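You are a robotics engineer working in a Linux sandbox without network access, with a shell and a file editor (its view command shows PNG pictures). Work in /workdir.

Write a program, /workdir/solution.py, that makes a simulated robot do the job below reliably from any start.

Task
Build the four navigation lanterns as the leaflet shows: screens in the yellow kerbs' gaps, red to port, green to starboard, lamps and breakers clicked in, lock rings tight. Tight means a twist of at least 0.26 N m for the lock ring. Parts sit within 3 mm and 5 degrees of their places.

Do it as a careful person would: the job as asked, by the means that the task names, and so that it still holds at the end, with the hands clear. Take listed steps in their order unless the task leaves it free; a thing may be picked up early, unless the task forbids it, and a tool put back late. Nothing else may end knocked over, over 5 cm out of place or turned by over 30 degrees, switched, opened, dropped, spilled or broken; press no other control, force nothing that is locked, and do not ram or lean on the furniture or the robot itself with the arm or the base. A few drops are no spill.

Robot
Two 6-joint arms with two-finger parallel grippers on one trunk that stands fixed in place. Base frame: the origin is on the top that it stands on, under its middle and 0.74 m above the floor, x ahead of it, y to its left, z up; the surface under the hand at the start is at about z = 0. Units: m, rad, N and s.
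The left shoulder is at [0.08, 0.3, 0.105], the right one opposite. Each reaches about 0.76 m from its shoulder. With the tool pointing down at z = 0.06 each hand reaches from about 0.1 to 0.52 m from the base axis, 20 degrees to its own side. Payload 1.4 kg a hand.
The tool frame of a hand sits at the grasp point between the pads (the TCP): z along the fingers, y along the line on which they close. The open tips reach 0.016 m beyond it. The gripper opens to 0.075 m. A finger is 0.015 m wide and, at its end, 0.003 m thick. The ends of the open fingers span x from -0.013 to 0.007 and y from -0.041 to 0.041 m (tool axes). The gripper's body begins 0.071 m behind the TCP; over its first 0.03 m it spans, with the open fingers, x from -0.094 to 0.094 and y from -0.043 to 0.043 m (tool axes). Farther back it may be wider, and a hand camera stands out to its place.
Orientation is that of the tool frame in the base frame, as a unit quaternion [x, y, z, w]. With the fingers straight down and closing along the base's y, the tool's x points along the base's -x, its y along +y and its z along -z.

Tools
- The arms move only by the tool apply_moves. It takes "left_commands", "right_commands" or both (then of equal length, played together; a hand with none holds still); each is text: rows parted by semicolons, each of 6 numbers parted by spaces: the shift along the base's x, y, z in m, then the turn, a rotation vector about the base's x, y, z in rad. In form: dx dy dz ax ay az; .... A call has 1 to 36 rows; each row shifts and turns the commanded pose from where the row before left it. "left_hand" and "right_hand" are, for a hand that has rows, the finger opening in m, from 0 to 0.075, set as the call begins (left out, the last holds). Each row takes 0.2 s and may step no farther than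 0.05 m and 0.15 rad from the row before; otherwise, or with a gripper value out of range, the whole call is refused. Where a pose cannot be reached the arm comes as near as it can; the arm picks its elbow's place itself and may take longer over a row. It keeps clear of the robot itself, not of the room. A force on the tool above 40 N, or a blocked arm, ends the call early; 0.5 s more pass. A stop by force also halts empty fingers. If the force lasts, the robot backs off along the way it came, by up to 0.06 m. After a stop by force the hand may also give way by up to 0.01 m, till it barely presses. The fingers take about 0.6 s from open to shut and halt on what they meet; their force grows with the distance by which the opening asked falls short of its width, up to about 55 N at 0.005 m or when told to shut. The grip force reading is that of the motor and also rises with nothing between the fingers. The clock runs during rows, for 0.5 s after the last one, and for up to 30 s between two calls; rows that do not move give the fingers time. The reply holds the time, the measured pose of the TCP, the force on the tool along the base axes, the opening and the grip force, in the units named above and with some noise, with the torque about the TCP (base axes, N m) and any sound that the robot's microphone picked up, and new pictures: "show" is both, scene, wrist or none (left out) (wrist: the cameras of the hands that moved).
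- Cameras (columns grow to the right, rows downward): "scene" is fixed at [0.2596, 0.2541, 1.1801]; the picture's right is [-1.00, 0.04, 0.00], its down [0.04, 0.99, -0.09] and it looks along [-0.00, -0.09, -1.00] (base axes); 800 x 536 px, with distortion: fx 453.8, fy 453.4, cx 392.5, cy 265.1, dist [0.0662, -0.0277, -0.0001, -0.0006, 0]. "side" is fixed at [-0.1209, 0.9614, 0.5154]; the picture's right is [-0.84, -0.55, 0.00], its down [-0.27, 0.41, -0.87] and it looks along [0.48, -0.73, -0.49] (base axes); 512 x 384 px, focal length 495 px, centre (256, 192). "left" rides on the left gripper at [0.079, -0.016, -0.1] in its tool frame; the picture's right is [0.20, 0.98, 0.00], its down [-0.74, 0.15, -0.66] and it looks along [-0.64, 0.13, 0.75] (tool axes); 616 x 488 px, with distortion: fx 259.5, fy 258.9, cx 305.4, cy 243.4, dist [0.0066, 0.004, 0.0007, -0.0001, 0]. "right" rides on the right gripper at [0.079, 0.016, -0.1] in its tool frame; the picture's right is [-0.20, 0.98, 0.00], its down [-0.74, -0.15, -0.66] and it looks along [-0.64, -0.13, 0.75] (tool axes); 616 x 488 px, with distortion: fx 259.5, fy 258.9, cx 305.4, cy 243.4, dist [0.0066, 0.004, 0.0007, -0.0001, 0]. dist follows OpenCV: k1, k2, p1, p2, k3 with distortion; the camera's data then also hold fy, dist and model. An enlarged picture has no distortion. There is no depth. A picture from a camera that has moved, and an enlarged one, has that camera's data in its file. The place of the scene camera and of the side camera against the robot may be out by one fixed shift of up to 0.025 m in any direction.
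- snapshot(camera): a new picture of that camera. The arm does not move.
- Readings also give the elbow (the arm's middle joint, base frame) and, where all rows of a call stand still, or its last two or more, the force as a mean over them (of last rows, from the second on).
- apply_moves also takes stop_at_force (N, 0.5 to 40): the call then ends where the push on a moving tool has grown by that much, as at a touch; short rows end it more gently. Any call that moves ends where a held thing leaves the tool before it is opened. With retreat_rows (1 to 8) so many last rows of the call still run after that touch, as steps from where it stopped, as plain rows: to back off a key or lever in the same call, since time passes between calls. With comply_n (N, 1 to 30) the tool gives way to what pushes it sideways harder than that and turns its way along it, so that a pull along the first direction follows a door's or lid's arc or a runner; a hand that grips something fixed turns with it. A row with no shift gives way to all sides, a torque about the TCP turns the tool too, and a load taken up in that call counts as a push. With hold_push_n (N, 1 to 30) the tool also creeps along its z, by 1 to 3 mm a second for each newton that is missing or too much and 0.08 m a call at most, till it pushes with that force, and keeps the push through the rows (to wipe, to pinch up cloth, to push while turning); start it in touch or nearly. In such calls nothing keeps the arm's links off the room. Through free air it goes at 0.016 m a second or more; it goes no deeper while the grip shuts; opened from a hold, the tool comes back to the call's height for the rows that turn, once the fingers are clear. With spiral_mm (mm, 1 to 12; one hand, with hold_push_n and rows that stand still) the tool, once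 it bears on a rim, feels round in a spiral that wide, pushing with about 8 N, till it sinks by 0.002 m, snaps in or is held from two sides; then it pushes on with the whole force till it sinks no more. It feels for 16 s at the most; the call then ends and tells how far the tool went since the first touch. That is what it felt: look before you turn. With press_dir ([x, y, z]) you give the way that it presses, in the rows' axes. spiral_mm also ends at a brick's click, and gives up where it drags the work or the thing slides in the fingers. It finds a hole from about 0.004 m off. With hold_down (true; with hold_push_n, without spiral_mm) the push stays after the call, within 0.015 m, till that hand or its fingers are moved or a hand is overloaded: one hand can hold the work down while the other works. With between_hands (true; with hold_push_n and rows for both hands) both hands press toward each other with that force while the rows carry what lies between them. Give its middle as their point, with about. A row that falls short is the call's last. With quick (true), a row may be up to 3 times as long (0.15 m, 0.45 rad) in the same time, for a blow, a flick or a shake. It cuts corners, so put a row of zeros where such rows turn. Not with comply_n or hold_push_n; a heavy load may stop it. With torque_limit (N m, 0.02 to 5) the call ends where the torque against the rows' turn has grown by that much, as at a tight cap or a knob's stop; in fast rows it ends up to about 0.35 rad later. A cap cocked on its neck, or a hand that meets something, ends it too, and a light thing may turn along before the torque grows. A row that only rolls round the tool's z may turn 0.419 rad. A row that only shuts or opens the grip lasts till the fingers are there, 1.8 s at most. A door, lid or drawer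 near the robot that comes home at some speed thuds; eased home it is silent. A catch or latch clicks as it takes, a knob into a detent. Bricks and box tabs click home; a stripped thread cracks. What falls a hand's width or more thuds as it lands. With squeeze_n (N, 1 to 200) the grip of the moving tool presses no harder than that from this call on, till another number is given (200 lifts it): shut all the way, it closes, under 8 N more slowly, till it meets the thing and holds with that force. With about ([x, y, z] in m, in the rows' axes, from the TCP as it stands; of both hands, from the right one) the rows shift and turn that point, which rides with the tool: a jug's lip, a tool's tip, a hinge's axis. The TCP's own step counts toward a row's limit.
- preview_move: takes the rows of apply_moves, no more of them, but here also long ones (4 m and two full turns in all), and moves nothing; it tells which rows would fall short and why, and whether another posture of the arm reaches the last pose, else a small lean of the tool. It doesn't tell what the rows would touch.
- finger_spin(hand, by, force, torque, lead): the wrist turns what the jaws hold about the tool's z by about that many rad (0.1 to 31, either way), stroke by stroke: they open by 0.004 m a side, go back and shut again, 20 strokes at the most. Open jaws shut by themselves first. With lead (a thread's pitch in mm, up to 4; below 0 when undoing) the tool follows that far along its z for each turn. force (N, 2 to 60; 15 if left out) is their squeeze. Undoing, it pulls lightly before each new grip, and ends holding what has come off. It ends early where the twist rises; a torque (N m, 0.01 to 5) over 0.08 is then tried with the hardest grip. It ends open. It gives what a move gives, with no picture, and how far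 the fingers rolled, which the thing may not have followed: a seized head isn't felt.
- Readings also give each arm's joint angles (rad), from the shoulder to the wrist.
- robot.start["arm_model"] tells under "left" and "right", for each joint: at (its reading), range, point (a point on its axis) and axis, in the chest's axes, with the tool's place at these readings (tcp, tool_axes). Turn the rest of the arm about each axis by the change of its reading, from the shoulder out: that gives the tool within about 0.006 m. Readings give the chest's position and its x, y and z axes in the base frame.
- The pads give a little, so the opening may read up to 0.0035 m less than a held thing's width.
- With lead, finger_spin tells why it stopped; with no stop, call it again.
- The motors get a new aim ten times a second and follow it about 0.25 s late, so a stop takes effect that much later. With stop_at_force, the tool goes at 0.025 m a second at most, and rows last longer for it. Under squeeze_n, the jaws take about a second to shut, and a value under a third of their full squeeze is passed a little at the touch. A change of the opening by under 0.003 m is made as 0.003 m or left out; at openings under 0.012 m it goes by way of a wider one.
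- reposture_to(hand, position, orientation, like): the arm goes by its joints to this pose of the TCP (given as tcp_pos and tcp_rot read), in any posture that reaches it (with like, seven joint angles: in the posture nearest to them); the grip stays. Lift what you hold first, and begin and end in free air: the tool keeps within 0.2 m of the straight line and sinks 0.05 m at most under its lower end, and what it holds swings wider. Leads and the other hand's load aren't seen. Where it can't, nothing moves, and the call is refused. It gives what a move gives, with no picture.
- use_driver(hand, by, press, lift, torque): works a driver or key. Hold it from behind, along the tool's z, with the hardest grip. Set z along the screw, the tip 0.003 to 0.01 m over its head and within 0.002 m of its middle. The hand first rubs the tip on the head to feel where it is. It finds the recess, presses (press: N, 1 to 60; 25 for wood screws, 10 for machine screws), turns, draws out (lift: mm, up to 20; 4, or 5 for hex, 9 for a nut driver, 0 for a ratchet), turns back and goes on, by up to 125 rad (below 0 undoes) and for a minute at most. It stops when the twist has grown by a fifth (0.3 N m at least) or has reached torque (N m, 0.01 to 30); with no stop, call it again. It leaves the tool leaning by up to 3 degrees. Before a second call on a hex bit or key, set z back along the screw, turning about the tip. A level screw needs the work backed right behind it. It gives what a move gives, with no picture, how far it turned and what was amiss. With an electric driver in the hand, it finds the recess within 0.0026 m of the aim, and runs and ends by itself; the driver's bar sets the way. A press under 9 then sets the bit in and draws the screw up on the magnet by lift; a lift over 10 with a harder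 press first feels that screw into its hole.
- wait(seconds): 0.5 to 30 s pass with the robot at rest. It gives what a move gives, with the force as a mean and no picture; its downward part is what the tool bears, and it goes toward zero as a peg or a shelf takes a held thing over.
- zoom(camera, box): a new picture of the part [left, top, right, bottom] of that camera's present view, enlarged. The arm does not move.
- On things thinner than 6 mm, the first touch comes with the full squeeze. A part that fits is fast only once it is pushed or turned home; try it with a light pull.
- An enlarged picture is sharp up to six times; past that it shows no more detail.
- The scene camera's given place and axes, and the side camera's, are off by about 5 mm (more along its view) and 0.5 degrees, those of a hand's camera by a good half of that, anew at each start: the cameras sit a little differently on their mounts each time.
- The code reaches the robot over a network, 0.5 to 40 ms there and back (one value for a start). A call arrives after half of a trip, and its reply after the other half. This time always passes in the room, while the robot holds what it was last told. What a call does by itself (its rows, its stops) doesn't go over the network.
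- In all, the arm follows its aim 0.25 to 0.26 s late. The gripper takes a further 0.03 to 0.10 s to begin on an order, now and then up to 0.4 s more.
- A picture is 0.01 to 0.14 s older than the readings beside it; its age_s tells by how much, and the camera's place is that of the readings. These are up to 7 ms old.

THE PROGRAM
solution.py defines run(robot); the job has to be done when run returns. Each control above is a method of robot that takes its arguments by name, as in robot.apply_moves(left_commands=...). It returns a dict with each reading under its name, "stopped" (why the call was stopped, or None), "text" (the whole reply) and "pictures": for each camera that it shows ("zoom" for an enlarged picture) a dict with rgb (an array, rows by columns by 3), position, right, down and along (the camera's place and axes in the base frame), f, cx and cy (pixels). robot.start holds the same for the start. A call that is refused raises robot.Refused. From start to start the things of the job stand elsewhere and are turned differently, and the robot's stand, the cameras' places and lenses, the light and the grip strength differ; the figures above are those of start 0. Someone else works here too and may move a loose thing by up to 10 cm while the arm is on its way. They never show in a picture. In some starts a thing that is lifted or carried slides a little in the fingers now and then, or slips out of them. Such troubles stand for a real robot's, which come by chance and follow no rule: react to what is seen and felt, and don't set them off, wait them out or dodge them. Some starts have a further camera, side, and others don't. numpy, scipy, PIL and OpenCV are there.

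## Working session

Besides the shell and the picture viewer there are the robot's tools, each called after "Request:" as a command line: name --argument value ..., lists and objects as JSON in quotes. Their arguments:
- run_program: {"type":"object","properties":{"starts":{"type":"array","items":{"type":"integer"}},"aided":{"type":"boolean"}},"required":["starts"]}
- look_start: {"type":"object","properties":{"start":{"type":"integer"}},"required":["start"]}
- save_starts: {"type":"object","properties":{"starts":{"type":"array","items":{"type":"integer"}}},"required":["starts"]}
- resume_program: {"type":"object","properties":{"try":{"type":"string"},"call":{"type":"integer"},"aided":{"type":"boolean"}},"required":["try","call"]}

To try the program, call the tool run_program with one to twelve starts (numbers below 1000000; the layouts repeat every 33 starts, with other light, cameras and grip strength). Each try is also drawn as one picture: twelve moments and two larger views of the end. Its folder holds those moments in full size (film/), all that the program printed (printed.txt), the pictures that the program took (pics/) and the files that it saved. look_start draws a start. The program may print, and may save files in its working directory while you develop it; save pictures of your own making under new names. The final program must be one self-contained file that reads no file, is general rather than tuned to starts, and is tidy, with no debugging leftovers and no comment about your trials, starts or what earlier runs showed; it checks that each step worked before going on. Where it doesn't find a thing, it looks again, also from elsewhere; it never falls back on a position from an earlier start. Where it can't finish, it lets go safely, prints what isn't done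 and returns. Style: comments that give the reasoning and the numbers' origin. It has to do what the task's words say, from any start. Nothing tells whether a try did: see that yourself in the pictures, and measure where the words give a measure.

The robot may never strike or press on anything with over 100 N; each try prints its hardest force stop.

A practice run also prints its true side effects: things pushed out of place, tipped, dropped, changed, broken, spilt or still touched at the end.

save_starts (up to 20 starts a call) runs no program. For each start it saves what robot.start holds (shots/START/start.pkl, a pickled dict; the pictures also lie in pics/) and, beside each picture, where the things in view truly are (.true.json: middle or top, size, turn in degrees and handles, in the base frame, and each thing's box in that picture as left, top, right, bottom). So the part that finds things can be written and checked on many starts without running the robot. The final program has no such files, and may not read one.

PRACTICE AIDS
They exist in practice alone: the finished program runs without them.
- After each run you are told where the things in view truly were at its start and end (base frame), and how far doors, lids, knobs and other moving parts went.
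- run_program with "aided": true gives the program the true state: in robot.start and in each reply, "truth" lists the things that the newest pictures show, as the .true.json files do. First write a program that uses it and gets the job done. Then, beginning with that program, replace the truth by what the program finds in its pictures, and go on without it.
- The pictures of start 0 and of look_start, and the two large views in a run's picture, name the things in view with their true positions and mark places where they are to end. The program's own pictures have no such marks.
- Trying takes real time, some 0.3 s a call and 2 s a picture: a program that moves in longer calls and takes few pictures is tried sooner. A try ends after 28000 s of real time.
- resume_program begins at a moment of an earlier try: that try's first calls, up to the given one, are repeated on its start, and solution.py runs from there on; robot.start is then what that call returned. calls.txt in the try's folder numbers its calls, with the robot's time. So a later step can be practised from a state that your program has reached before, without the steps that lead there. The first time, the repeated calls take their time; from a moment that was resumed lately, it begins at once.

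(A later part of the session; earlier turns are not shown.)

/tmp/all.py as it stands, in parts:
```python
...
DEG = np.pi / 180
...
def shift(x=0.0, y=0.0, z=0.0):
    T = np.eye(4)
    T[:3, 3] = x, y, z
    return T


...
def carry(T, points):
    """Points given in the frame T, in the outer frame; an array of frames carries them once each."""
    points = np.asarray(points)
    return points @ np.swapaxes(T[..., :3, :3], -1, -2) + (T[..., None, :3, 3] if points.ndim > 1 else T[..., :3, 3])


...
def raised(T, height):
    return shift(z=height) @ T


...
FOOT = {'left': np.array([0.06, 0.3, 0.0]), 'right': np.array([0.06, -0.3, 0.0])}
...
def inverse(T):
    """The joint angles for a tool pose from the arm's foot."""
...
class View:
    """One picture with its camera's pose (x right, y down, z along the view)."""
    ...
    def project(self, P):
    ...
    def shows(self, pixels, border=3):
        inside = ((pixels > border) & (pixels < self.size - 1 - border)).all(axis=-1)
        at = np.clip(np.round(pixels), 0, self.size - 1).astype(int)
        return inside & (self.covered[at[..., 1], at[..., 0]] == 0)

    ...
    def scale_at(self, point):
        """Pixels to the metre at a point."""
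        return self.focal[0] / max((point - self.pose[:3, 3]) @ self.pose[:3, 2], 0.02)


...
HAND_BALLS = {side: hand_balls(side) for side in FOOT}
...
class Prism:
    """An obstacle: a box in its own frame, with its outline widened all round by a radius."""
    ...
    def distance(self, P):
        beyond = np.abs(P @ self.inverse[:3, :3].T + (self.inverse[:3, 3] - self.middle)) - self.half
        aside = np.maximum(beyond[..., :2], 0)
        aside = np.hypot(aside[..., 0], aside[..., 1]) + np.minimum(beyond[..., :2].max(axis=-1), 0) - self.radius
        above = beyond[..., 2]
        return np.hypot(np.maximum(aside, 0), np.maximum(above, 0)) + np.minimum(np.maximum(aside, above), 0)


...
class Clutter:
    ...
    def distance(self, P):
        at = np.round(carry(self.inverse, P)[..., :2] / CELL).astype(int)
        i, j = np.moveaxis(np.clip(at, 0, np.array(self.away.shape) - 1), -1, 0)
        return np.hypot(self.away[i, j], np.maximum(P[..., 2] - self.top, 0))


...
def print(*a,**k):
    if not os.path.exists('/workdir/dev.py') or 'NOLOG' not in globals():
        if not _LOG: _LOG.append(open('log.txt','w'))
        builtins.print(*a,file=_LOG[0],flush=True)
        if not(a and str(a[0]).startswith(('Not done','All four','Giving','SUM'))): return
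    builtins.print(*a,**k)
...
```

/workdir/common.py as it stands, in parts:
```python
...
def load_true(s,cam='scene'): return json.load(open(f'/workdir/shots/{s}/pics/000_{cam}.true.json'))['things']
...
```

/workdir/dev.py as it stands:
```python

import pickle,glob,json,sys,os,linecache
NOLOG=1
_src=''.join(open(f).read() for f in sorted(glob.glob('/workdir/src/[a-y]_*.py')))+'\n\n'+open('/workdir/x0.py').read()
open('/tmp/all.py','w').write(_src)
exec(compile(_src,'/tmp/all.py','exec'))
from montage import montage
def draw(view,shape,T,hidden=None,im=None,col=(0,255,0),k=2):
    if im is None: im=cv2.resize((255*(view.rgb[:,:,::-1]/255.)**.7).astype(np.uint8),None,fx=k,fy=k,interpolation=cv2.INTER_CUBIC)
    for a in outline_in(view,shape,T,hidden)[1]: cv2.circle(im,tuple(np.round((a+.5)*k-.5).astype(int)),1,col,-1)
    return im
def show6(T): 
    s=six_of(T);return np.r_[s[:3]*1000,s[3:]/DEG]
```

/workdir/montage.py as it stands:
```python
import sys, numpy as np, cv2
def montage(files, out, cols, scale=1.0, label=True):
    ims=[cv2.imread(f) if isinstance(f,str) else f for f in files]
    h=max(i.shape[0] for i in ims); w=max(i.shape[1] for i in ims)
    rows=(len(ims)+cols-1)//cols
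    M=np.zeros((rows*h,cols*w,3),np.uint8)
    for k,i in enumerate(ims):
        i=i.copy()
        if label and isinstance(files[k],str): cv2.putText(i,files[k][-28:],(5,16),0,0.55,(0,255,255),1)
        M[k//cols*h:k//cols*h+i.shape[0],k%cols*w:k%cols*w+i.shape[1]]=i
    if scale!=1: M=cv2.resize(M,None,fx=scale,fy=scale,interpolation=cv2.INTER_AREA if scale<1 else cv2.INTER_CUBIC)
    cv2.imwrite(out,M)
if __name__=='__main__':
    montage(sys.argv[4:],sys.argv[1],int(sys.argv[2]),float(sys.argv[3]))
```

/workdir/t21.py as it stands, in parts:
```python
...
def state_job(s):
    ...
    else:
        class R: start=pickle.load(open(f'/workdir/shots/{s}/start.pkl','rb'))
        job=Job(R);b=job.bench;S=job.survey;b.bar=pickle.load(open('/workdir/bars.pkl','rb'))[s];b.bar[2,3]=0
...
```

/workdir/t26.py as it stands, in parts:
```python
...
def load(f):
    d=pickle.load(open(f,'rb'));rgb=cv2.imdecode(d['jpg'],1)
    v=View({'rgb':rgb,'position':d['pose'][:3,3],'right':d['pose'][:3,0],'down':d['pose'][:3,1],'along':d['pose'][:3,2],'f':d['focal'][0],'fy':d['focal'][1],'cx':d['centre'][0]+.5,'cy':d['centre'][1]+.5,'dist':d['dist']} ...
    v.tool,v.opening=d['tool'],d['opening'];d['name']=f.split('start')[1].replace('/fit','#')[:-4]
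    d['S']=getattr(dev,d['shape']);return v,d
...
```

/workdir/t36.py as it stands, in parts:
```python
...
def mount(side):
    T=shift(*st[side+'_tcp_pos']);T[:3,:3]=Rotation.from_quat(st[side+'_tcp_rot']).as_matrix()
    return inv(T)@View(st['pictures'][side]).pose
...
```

```bash
cd /workdir && sed -n 1,110p runs/019_start77/log.txt | cut -c1-170; cat t17.py | head -30
```

```text
bar [332.2 256.7  13.4  -0.0   0.0   0.5] 0.58
bar [332.3 256.7  -0.0  -0.0   0.0   0.5] 0.88
   calib #1 c12 0.89 580 [ 6.3 -6.5 -1.0 -1.3 -2.2  3.9] False
   calib #2 c15 0.92 549 [-1.7 -3.0 -5.7  0.9  1.0  4.2] True
   calib #3 c17 0.94 554 [-9.4 -7.3 -1.8 -4.3 -0.0  2.2] True
   calib #4 c20 0.93 575 [ 3.1  3.0 -0.6  1.1  0.1 -0.3] True
   calib #5 c22 0.94 545 [-3.2 -0.4  0.2  0.0 -0.2 -0.4] True
   calib #6 c24 0.94 695 [ 0.0 -0.0  1.3  0.1  0.1  0.2] True
   calib #7 c26 0.93 455 [ 0.7  1.3 -0.6 -0.1  0.2  0.1] True
   calib #8 c28 0.9 330 [-1.9  2.2 -0.8  0.0  0.1  0.0] True
   calib #9 c31 0.92 852 [ 0.4  0.7 -0.5  0.6  0.1  0.2] True
   calib #10 c35 0.86 728 [ 0.7 -7.1 -3.3  1.3  2.4 -0.2] True
   calib #11 c37 0.86 765 [-2.8  1.8 -2.8  0.7  2.4  0.6] True
   calib #12 c39 0.9 784 [ 0.6 -0.9 -0.5 -0.5  0.5 -0.4] True
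   calib #13 c41 0.8 732 [ 0.3 -0.3 -1.0 -0.0 -0.3 -0.0] True
   calib #14 c43 0.92 596 [-2.5  2.0  0.5 -0.1  0.1  0.0] True
   calib #15 c45 0.87 805 [-1.7 -0.8  0.1  0.1 -0.2 -0.0] True
   calib #16 c47 0.77 748 [-1.0 -0.2  0.1 -0.3  0.0  0.3] True
   calib #17 c49 0.91 502 [ 2.5 -0.9 -0.9 -0.2  0.2  0.0] True
   survey #18 c61 scene 20 20 []
== port lamp t=130 cpu=22
   white lamp 0.78 [375.4 742.0   8.8] [('L', 45, 45, 18, 0.0, 10.3, 329, 591), ('L', 0, 0, 18, 0.0, 7.2, 331, 391)]
   locate #19 c64 0.92 140 [-2.5  3.0  2.0 -0.5 -0.3 -4.2] 
   at grip [ 1.1 -0.6  4.5  0.1 -0.1 -0.2]
   gripped 16.6 of 18.0 26.2
   hold #20 c73 0.94 106 [ 1.2  0.2 -0.3 -0.3 -0.1 -1.5] 
   set down [ 0.2 -0.7 -0.4 -0.1  0.0 -0.2]
   white lamp 1.00 [329.6 591.7  21.0] [('L', 0, 0, 18, 0.0, 7.2, 331, 391)]
   locate #21 c82 0.9 141 [-1.9 -2.3 -0.5  0.2 -0.4 -0.0] 
   at grip [-0.4 -0.9 -0.7 -0.0  0.1 -0.1]
   gripped 16.8 of 18.0 31.7
   hold #22 c89 0.95 93 [-1.6  0.1  0.6  0.0 -0.5 -0.1] 
   sight #23 c91 0.85 352 [ 0.7  1.1 -0.4 -0.2  0.2 -0.3] 
   over [-0.3 -0.2 -1.5 -0.0  0.2  0.3]
   down 8.2 [-0.4 -0.1  9.1 -0.1 -0.0 -0.4]
   down -3.0 [ 0.3  0.2 -0.9  0.1 -0.4 -0.4]
   sight #24 c99 0.84 315 [ 0.3  0.3 -0.2 -0.0  0.1  0.0] 
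   hold #25 c100 0.96 70 [ 0.2  0.0 -0.2 -0.1  0.2 -0.0] 
   in seat [ 0.2 -0.0 -0.4  0.2 -0.3 -0.0]
   seated #26 c104 0.87 122 [-1.1 -0.9  0.3 -0.3 -1.1 -0.0] [0.87, 0.54]
   press 12 [-0.7  0.9  2.8  0.0 -0.2 -0.2] [3.8, 0.2, 15.3]
   !! c112 heard: snap
   press 16 [-0.1  0.4  1.6  0.2 -0.3 -0.3] [3.6, 2.2, 16.2]
== masthead lamp t=249 cpu=47
   white lamp 0.83 [115.1 548.2   8.8] [('L', 0, 0, 18, 0.0, 6.8, 125, 574), ('L', 45, 45, 18, 0.0, 9.6, 150, 530), ('L', 0, 0, 18, 0.0, 7.5, 331, 301)]
   locate #27 c117 0.78 135 [-2.8  3.2 -2.4 -0.2 -0.1 -1.7] 
   at grip [ 0.1  1.2  0.3  0.1 -0.1 -0.0]
   gripped 16.9 of 18.0 31.3
   hold #28 c124 0.97 101 [ 0.3  0.2  0.7 -0.0  0.8  0.1] 
   set down [-0.1 -0.4 -1.2  0.1  0.1 -0.1]
   white lamp 1.00 [104.8 574.9   8.8] [('L', 45, 45, 18, 0.0, 9.6, 150, 530), ('L', 0, 0, 18, 0.0, 7.5, 331, 301)]
   locate #29 c133 0.89 136 [ 4.0  0.1  0.4  0.0  0.5 -0.1] 
   at grip [ 0.5  0.1 -0.4  0.0 -0.1 -0.1]
   gripped 16.8 of 18.0 26.0
   hold #30 c140 0.99 96 [-0.2  0.2  0.7 -0.3 -0.4 -3.1] 
   set down [-0.2  0.4 -1.3  0.2  0.1 -0.1]
   white lamp 1.00 [150.1 530.3  21.0] [('L', 0, 0, 18, 0.0, 7.5, 331, 301)]
   lag left [-0.7  1.4  1.7  0.2 -0.4  0.9]
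   locate #31 c150 0.86 145 [-0.7  2.4 -1.4  0.5 -0.3  0.2] 
   at grip [-0.4 -0.6 -0.2  0.1  0.1 -0.3]
   gripped 16.8 of 18.0 31.2
   hold #32 c157 0.97 95 [-1.2  0.2  0.6  0.4 -0.2 -0.1] 
   sight #33 c159 0.88 521 [ 0.3  1.0 -0.3 -0.2  0.2 -0.2] 
   over [-0.9  0.7 -0.7  0.3  0.3  0.3]
   down 8.2 [ 0.4 -0.7  8.8 -0.0 -0.4 -0.5]
   down -3.0 [ 1.0 -0.9 -0.7 -0.0 -0.5 -0.5]
   sight #34 c167 0.9 477 [ 0.6 -0.5 -0.2 -0.0  0.0 -0.0] 
   hold #35 c168 0.93 71 [ 0.1 -0.0 -0.0  0.1  0.3  0.0] 
   in seat [ 0.4 -0.4 -0.6 -0.1 -0.3  0.0]
   seated #36 c172 0.91 125 [-0.8 -0.2  0.3 -0.1 -0.9  0.0] [0.91, 0.89]
   press 12 [-0.0  0.3  2.8  0.1 -0.3 -0.0] [1.4, 0.7, 14.2]
   !! c179 heard: snap
   press 16 [ 0.3  0.2  1.7  0.2 -0.3 -0.0] [1.5, 0.3, 15.7]
== stern lamp t=383 cpu=75
   white lamp 0.75 [366.9 520.8   8.8] [('L', 0, 0, 18, 0.0, 7.4, 171, 530), ('L', 45, 45, 18, 0.0, 9.6, 150, 530), ('L', 0, 0, 18, 0.0, 7.8, 332, 211)]
   locate #37 c184 0.8 134 [-1.8  1.5 -1.6 -0.2  0.2  9.4] 
   at grip [ 0.1 -0.4  1.2 -0.2 -0.1 -0.0]
   gripped 16.9 of 18.0 31.3
   lag left [ 0.9  0.1 -0.3 -0.2 -0.0 -0.7]
   hold #38 c192 0.98 97 [-1.0  0.2 -0.0 -0.0  1.1 -0.3] 
   set down [ 0.2  0.1 -2.2  0.5 -0.1 -0.3]
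   white lamp 1.00 [150.1 530.3   8.8] [('L', 45, 45, 18, 0.0, 9.6, 150, 530), ('L', 0, 0, 18, 0.0, 7.8, 332, 211)]
   locate #39 c201 0.93 137 [ 4.8 -0.9  0.7  0.0  0.4 -0.2] 
   at grip [ 0.1  0.1 -0.1 -0.2 -0.1 -0.1]
   gripped 16.8 of 18.0 26.0
   hold #40 c209 0.96 98 [-0.4  0.3  0.8 -0.3 -0.6 -2.8] 
   set down [ 0.1 -0.5 -1.1  0.1  0.0 -0.1]
   white lamp 1.00 [150.1 530.3  21.0] [('L', 0, 0, 18, 0.0, 7.8, 332, 211)]
   locate #41 c218 0.86 145 [-1.1  0.9 -1.2  0.5 -0.3 -0.2] 
   at grip [ 0.2  0.1  0.3 -0.0 -0.0 -0.1]
   gripped 16.8 of 18.0 25.8
   hold #42 c225 0.96 95 [-1.2  0.0  0.7  0.1 -0.1  0.0] 
   sight #43 c227 0.88 537 [ 0.3  0.1  0.2 -0.0  0.2 -0.1] 
   over [ 0.1 -0.8 -0.1 -0.1 -0.1  0.1]
   down 8.2 [-0.5  0.1  8.7 -0.1 -0.1 -0.1]
   down -3.0 [ 0.4 -0.2 -0.8 -0.1 -0.3 -0.2]
   sight #44 c235 0.88 491 [ 0.7 -0.3 -0.4 -0.0  0.1 -0.0] 
   hold #45 c236 0.97 72 [ 0.1 -0.0 -0.1  0.0  0.3  0.0] 
   in seat [ 0.1 -0.4 -0.5 -0.1 -0.3  0.0]
   seated #46 c240 0.94 122 [-1.3  0.3  0.4 -0.4 -0.8 -0.0] [0.94, 0.65]
   sight #47 c242 0.87 542 [-0.1  0.3  0.2 -0.0  0.3 -0.1] 
   press 12 [-0.1  0.3  2.4 -0.0 -0.2 -0.2] [-0.2, -0.4, 12.6]
   !! c250 heard: snap
   press 16 [ 0.6 -0.2  1.0  0.1 -0.1 -0.2] [0.6, 0.3, 15.9]
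== starboard lamp t=513 cpu=92
gone: ('grey medium screen', array([0.1, 0.5, 0.0]))
   survey #48 c264 scene 20 20 []
   white lamp 0.71 [513.3 525.5   8.8] [('L', 15, 15, 18, 0.0, 9.7, 400, -7), ('R', 45, 45, 18, 0.0, 9.2, 379, -7), ('L', 6, 6, 18, 0.0, 7.1, 333, 121)]
   locate #49 c266 0.88 150 [ -0.5   2.8  -0.7  -0.5   0.2 -11.0] 
   at grip [ 0.3 -0.1  2.0  0.0  0.0 -0.0]
from dev import *
import dev
from common import load_pic
import time
def setup(run,s):
    class R: start=pickle.load(open(f'/workdir/shots/{s%33}/start.pkl','rb'))
    st=pickle.load(open(run+'/state.pkl','rb'));job=Job(R);job.bench.bar=st['bar']
    for a,(e,m,g) in zip(job.arms,st['arms']): a.errors,a.mount,a.given_mount=e,m,g
    return job,st
def hand_view(arm,f,opening=.075):
    v=View(load_pic(f),arm.side);v.joints=inverse(shift(*-FOOT[arm.side])@v.pose@inv(arm.given_mount));v.opening=opening;return v
if __name__=='__main__':
  out=[];t0=time.time()
  for s in range(12,24):
    run=f'runs/013_start{s}';job,st=setup(run,s);b=job.bench
    for arm in job.arms:
        e=arm.errors.copy();row=[]
        for f in sorted(glob.glob(f'{run}/pics/*_{arm.side}.png'))[1:6]:
            v=hand_view(arm,f);arm.errors=e;arm.place_view(v);true=v.pose.copy()
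            arm.errors=arm.USUAL.copy();arm.place_view(v);arm.cover_hand(v)
            fit=b.search_bar(v)
            d=step_between(b.bar@inv(fit.pose)@v.pose,true)
            row.append(f'{fit.support:.2f}/{fit.count}:{np.linalg.norm(d[:3])*1000:.0f}');out.append((fit.support,np.linalg.norm(d[:3])))
        print(s,arm.side[0],s6(e[12:18])[:3],*row)
  o=np.array(out);print((o[:,0]>.72).mean(),((o[:,0]>.72)&(o[:,1]>.01)).sum(),time.time()-t0)
```

```bash
cd /workdir && python -c "
from montage import montage
import cv2
a=cv2.imread('runs/019_start77/fit018_survey.jpg');b=cv2.imread('runs/019_start77/fit048_survey.jpg');print(a.shape)
cv2.imwrite('tmp/m.jpg',cv2.vconcat([a[200:800,0:1400],b[200:800,0:1400]]))
"
```

```text
(938, 1400, 3)
```

View /workdir/tmp/m.jpg

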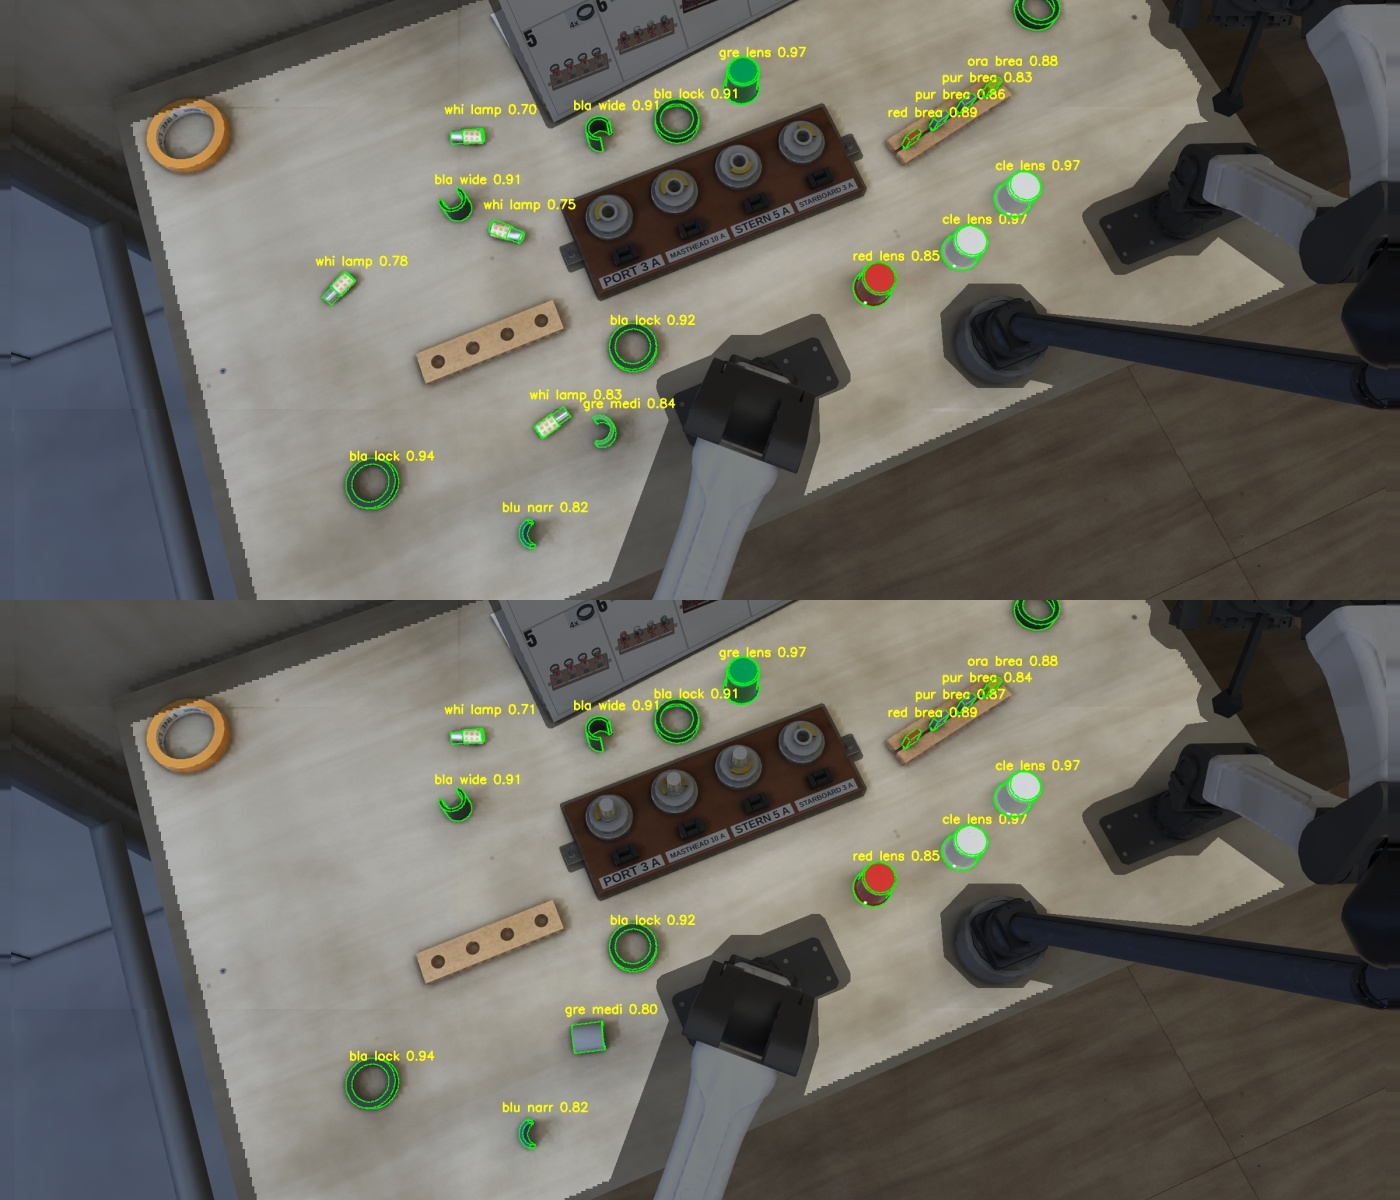

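```bash
cd /workdir && ls runs/019_start77/film; sed -n 114,150p runs/019_start77/calls.txt | cut -c1-260; cat t37.py
```

```text
00_0s.png
01_81s.png
02_209s.png
03_361s.png
04_562s.png
05_702s.png
06_815s.png
07_908s.png
08_1078s.png
09_1257s.png
10_1471s.png
11_1637s.png
114 215.1 s zoom
115 217.2 s apply_moves
116 217.2 s snapshot
117 219.4 s apply_moves
118 221.5 s apply_moves
119 223.6 s apply_moves
120 225.7 s apply_moves
121 226.6 s apply_moves
122 228.1 s apply_moves
123 229.8 s apply_moves
124 229.8 s snapshot
125 229.9 s zoom
126 230.6 s apply_moves
127 231.9 s apply_moves
128 233.2 s apply_moves
129 233.2 s zoom
130 234.7 s apply_moves
131 236.8 s apply_moves
132 238.9 s apply_moves
133 241.0 s apply_moves
134 243.1 s apply_moves
135 244.2 s apply_moves
136 245.5 s apply_moves
137 246.8 s apply_moves
138 248.1 s apply_moves
139 249.4 s apply_moves
140 249.4 s snapshot
141 260.1 s preview_move
142 263.6 s apply_moves
143 263.6 s zoom
144 265.8 s apply_moves
145 267.3 s apply_moves
146 268.8 s apply_moves
147 270.5 s apply_moves
148 272.2 s apply_moves
149 272.3 s preview_move
150 275.0 s apply_moves
from dev import *
d=pickle.load(open('runs/019_start68/fit050.pkl','rb'));T=raised(d['tool'],-.035+.013)
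L=shift(-.06,-.3)@T;q=inverse(L);print(show6(L),q/DEG,link_points(q)*1000,sep='\n')
print('camera',carry(L,CAMERA_CUBE)*1000,'slide',carry(L,SLIDE)*1000)
```

```bash
cd /workdir && python -c "
from montage import montage
import cv2,glob
d='runs/019_start77/'
ims=[]
for n in (27,28,29,30,31,37,38,39,40,41):
    f=glob.glob(d+f'fit{n:03d}_*.jpg')[0];im=cv2.resize(cv2.imread(f),(370,293));cv2.putText(im,str(n),(5,20),0,.7,(0,255,255),2);ims.append(im)
f=cv2.imread(d+'film/03_361s.png');print(f.shape);ims.append(cv2.resize(f,(370,293)))
montage(ims,'tmp/m.jpg',4)
"; ls runs/019_start77/pics | sed -n 45,90p | tr '\n' ' '
```

```text
(400, 640, 3)
057_right.json 057_right.png 062_right.json 062_right.png 066_right.json 066_right.png 070_right.json 070_right.png 074_right.json 074_right.png 077_right.json 077_right.png 081_right.json 081_right.png 084_right.json 084_right.png 090_scene.json 090_scene.png 091_zoom.json 091_zoom.png 092_zoom.json 092_zoom.png 093_zoom.json 093_zoom.png 094_zoom.json 094_zoom.png 095_zoom.json 095_zoom.png 096_zoom.json 096_zoom.png 097_zoom.json 097_zoom.png 098_zoom.json 098_zoom.png 099_zoom.json 099_zoom.png 1004_zoom.json 1004_zoom.png 1006_left.json 1006_left.png 100_scene.json 100_scene.png 1017_zoom.json 1017_zoom.png 1019_left.json 1019_left.png 
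```

View /workdir/tmp/m.jpg

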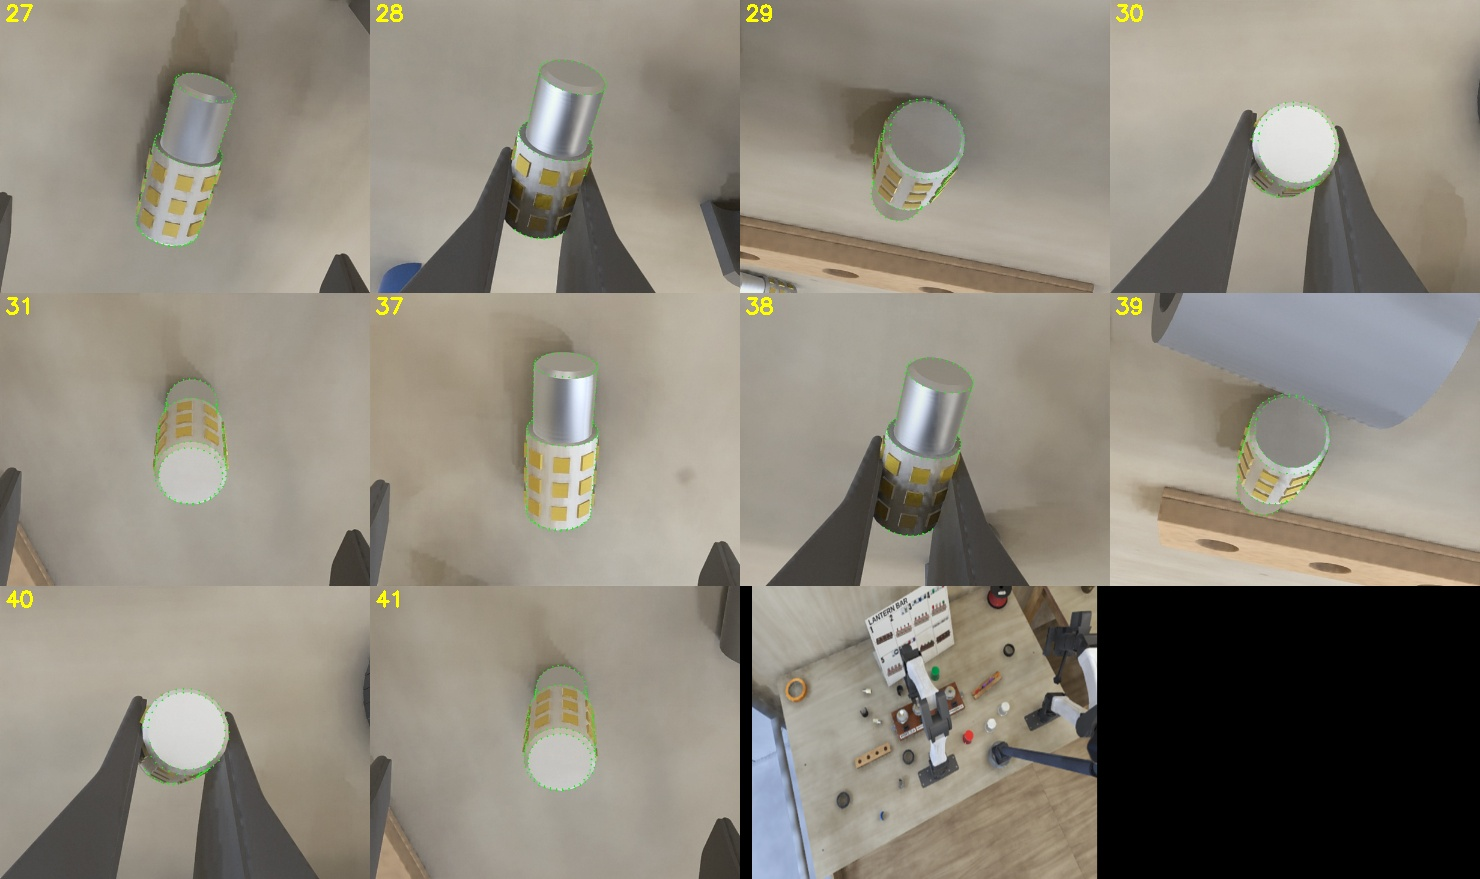

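```bash
cd /workdir && cat > t38.py <<'E'
from dev import *
d=pickle.load(open('runs/019_start77/fit039.pkl','rb'));T=raised(d['tool'],-.035)
T=shift(.0048,-.0009,0)@T
B=HAND_BALLS['left'];C=carry(T,B[:,:3]);scr=np.array([.082,.488,0])
g=np.hypot(*(C-scr)[:,:2].T)-.017;z=C[:,2]
for i in np.argsort(g)[:5]: print(i,C[i]*1000,B[i,3]*1000,g[i]*1000)
ims=[]
for s in range(0,12):
    st=pickle.load(open(f'shots/{s}/start.pkl','rb'))
    if 'side' not in st['pictures']: continue
    v=View(st['pictures']['side'])
    for side in FOOT:
        T=shift(*st[side+'_tcp_pos']);T[:3,:3]=Rotation.from_quat(st[side+'_tcp_rot']).as_matrix()
        c=carry(T,HAND_BALLS[side][-1,:3]);p=v.project(c)
        if not v.shows(p[None])[0]: continue
        k=5;h=36;x,y=p.astype(int)
        im=cv2.copyMakeBorder(v.rgb[:,:,::-1],h,h,h,h,0)[y:y+2*h,x:x+2*h]
        im=cv2.resize((255*(im/255.)**.6).astype(np.uint8),None,fx=k,fy=k,interpolation=cv2.INTER_CUBIC)
        cv2.circle(im,tuple(((p-[x,y]+h+.5)*k).astype(int)),int(.024*v.scale_at(c)*k),(0,255,0),1);cv2.putText(im,f'{s} {side} {v.scale_at(c)*k/1000:.1f}px/mm',(5,20),0,.6,(0,255,255),2)
        ims.append(im)
montage(ims[:12],'tmp/m.jpg',4)
E
python t38.py
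```

```text
124 [ 84.3 494.8  67.8] 12.674714938082188 -9.860043110176374
95 [ 89.8 504.7  54.9] 2.2067849917923588 1.4049182909693265
120 [ 99.9 495.1  83.3] 12.754941015702514 2.2371481003303635
73 [ 98.2 507.5  46.4] 1.8403454241736292 8.391371082193215
93 [104.1 504.9  69.2] 2.2484074363869198 10.881703772722247
```

View /workdir/tmp/m.jpg

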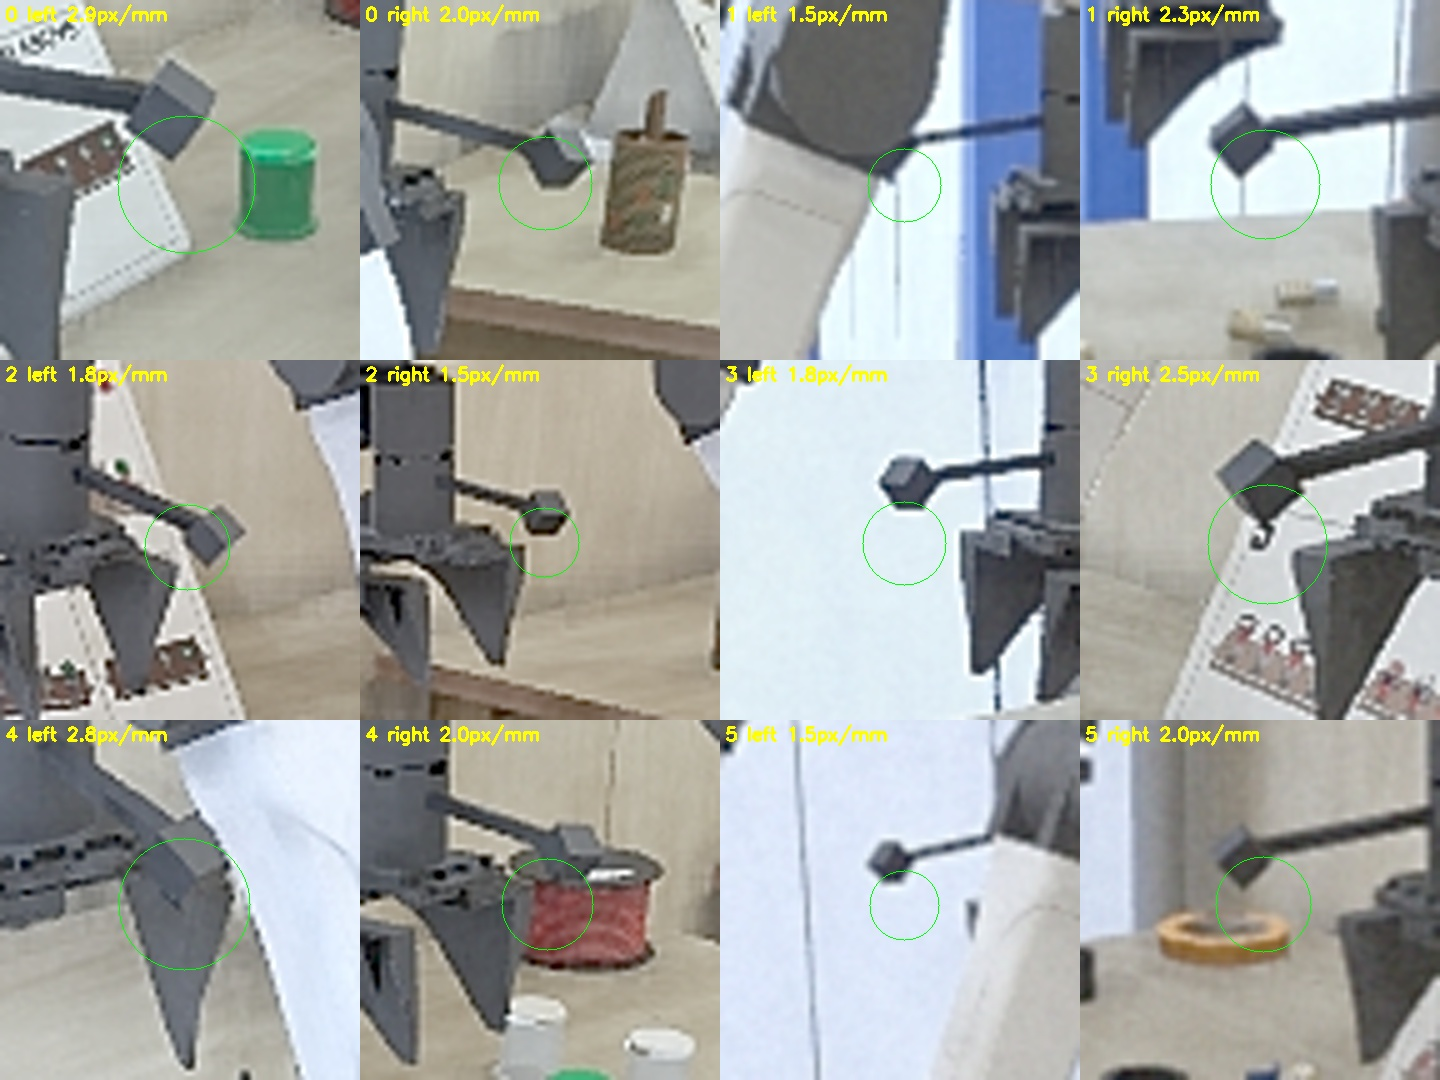

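```bash
cd /workdir && cat > t38.py <<'E'
from dev import *
for n in (27,28,29,30,31,37,38):
    d=pickle.load(open(f'runs/019_start77/fit{n:03d}.pkl','rb'));T=raised(d['tool'],-.035)
    B=HAND_BALLS['left'];out=[]
    for op in (.018,.032):
        C=carry(T,B[:,:3]+B[:,4:]*[0,op,0]);P=Prism(shift(.082,.488),0,0,.017,0,.036)
        g=P.distance(C)-B[:,3];i=g.argmin();out+=[i,(C[i]*1000).round(),round(g[i]*1000,1)]
    print(n,show6(T)[:3],T[:3,0],T[:3,2],*out, inverse(shift(-.06,-.3)@T)/DEG)
print(len(B))
E
python t38.py; sed -n 143,260p runs/019_start77/calls.txt | tr '\n' ';' | cut -c1-2500
```

```text
27 [111.7 556.9  19.9] [ 0.3 -1.0  0.0] [ 0.0 -0.0 -1.0] 47 [ 93.0 545.0  42.0] 40.1 47 [ 86.0 543.0  42.0] 37.5 [ 82.4  11.7 116.3  52.3  -0.1  22.5]
28 [ 94.5 574.9  20.4] [ 1.0 -0.0 -0.0] [-0.0  0.0 -1.0] 61 [ 85.0 548.0  55.0] 45.7 61 [ 84.0 541.0  55.0] 39.4 [ 91.7   5.8 123.0  51.2   0.4  87.8]
29 [ 84.7 575.8  19.1] [-0.7 -0.0 -0.7] [ 0.7 -0.0 -0.7] 53 [ 67.0 549.0  51.0] 46.7 53 [ 67.0 542.0  51.0] 40.3 [ 102.4   12.8  119.9   59.7  -43.3 -107.0]
30 [139.0 533.2  39.5] [ 0.7 -0.2  0.7] [ 0.7 -0.2 -0.7] 57 [ 78.0 522.0  34.0] 15.1 57 [ 76.0 515.0  33.0] 8.7 [103.2  20.6 121.8  62.4 -38.1  52.7]
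31 [150.2 533.4  41.6] [-0.5 -0.9 -0.0] [ 0.0  0.0 -1.0] 23 [134.0 534.0  42.0] 52.2 23 [128.0 537.0  42.0] 50.0 [ 68.1   7.5 115.9  56.2  -0.2  -5.3]
37 [370.0 527.1  20.6] [-0.7 -0.7  0.0] [ 0.0 -0.0 -1.0] 133 [324.0 459.0 123.0] 218.2 133 [324.0 459.0 123.0] 218.2 [37.2 37.8 78.0 64.3 -0.2  7.4]
38 [141.9 529.8  22.1] [ 1.0 -0.0  0.0] [ 0.0  0.0 -1.0] 43 [109.0 509.0  44.0] 17.4 43 [109.0 502.0  44.0] 14.0 [ 80.9  -3.4 132.1  51.1  -0.3  98.4]
134
143 263.6 s zoom;144 265.8 s apply_moves;145 267.3 s apply_moves;146 268.8 s apply_moves;147 270.5 s apply_moves;148 272.2 s apply_moves;149 272.3 s preview_move;150 275.0 s apply_moves;151 275.0 s zoom;152 277.1 s apply_moves;153 278.6 s apply_moves;154 280.1 s apply_moves;155 280.9 s apply_moves;156 282.1 s apply_moves;157 283.9 s apply_moves;158 283.9 s snapshot;159 293.0 s preview_move;160 299.7 s apply_moves;161 299.7 s zoom;162 301.9 s apply_moves;163 303.4 s apply_moves;164 304.8 s apply_moves;165 306.6 s apply_moves;166 308.4 s apply_moves;167 308.4 s preview_move;168 313.5 s apply_moves;169 313.5 s zoom;170 315.7 s apply_moves;171 317.8 s apply_moves;172 319.3 s apply_moves;173 320.8 s apply_moves;174 321.5 s apply_moves;175 322.8 s apply_moves;176 324.5 s apply_moves;177 324.5 s snapshot;178 331.5 s preview_move;179 337.4 s apply_moves;180 337.4 s zoom;181 339.6 s apply_moves;182 341.1 s apply_moves;183 342.6 s apply_moves;184 344.3 s apply_moves;185 346.0 s apply_moves;186 346.1 s preview_move;187 350.4 s apply_moves;188 350.4 s zoom;189 352.6 s apply_moves;190 352.6 s snapshot;191 354.7 s apply_moves;192 356.8 s apply_moves;193 358.9 s apply_moves;194 361.0 s apply_moves;195 361.9 s apply_moves;196 363.4 s apply_moves;197 365.1 s apply_moves;198 365.2 s snapshot;199 365.2 s zoom;200 366.0 s apply_moves;201 367.3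 s apply_moves;202 368.6 s apply_moves;203 368.6 s zoom;204 370.0 s apply_moves;205 372.1 s apply_moves;206 374.2 s apply_moves;207 376.3 s apply_moves;208 377.4 s apply_moves;209 378.7 s apply_moves;210 380.0 s apply_moves;211 381.4 s apply_moves;212 382.6 s apply_moves;213 382.6 s snapshot;214 389.4 s preview_move;215 391.7 s apply_moves;216 391.7 s zoom;217 392.6 s apply_moves;218 394.7 s apply_moves;219 396.2 s apply_moves;220 397.7 s apply_moves;221 399.4 s apply_moves;222 401.1 s apply_moves;223 401.1 s preview_move;224 407.0 s apply_moves;225 407.0 s zoom;226 409.2 s apply_moves;227 410.7 s apply_moves;228 412.2 s apply_moves;229 412.9 s apply_moves;230 414.2 s apply_moves;231 415.9 s apply_moves;232 415.9 s snapshot;233 421.3 s preview_move;234 427.4 s apply_moves;235 427.4 s zoom;236 429.6 s apply_moves;237 431.1 s apply_moves;238 432.6 s apply_moves;239 434.3 s apply_moves;240 436.1 s apply_moves;241 436.1 s preview_move;242 443.8 s apply_moves;243 445.7 s apply_moves;244 445.7 s zoom;245 447.9 s apply_moves;246 449.4 s apply_moves;247 450.7 s apply_moves;248 451.4 s apply_moves;249 452.7 s apply_moves;250 454.4 s apply_moves;2
```

```bash
cd /workdir && ls runs/*/state.pkl | tr '\n' ' '; python - <<'E'
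from common import load_true
print([t['name'] for t in load_true(14)])
print([t['name'] for t in load_true(2)])
E
du -sh runs; df -h . | tail -1
```

```text
runs/013_start12/state.pkl runs/013_start13/state.pkl runs/013_start14/state.pkl runs/013_start15/state.pkl runs/013_start16/state.pkl runs/013_start17/state.pkl runs/013_start18/state.pkl runs/013_start19/state.pkl runs/013_start20/state.pkl runs/013_start21/state.pkl runs/013_start22/state.pkl runs/013_start23/state.pkl ['wide light screen', 'red lantern lens', 'narrow light screen', 'clear lantern lens', 'medium light screen', 'clear lantern lens', 'wide light screen', 'green lantern lens', 'lantern lamp', 'lock ring', 'three amp blade breaker', 'lantern lamp', 'lock ring', 'ten amp blade breaker', 'lantern lamp', 'lock ring']
['wide light screen', 'red lantern lens', 'narrow light screen', 'clear lantern lens', 'medium light screen', 'clear lantern lens', 'wide light screen', 'green lantern lens', 'lantern lamp', 'lock ring', 'three amp blade breaker', 'lantern lamp', 'lock ring', 'ten amp blade breaker', 'lantern lamp', 'lock ring']
5.2G	runs
/dev/vda        252G  6.9G   75G   9% /
```

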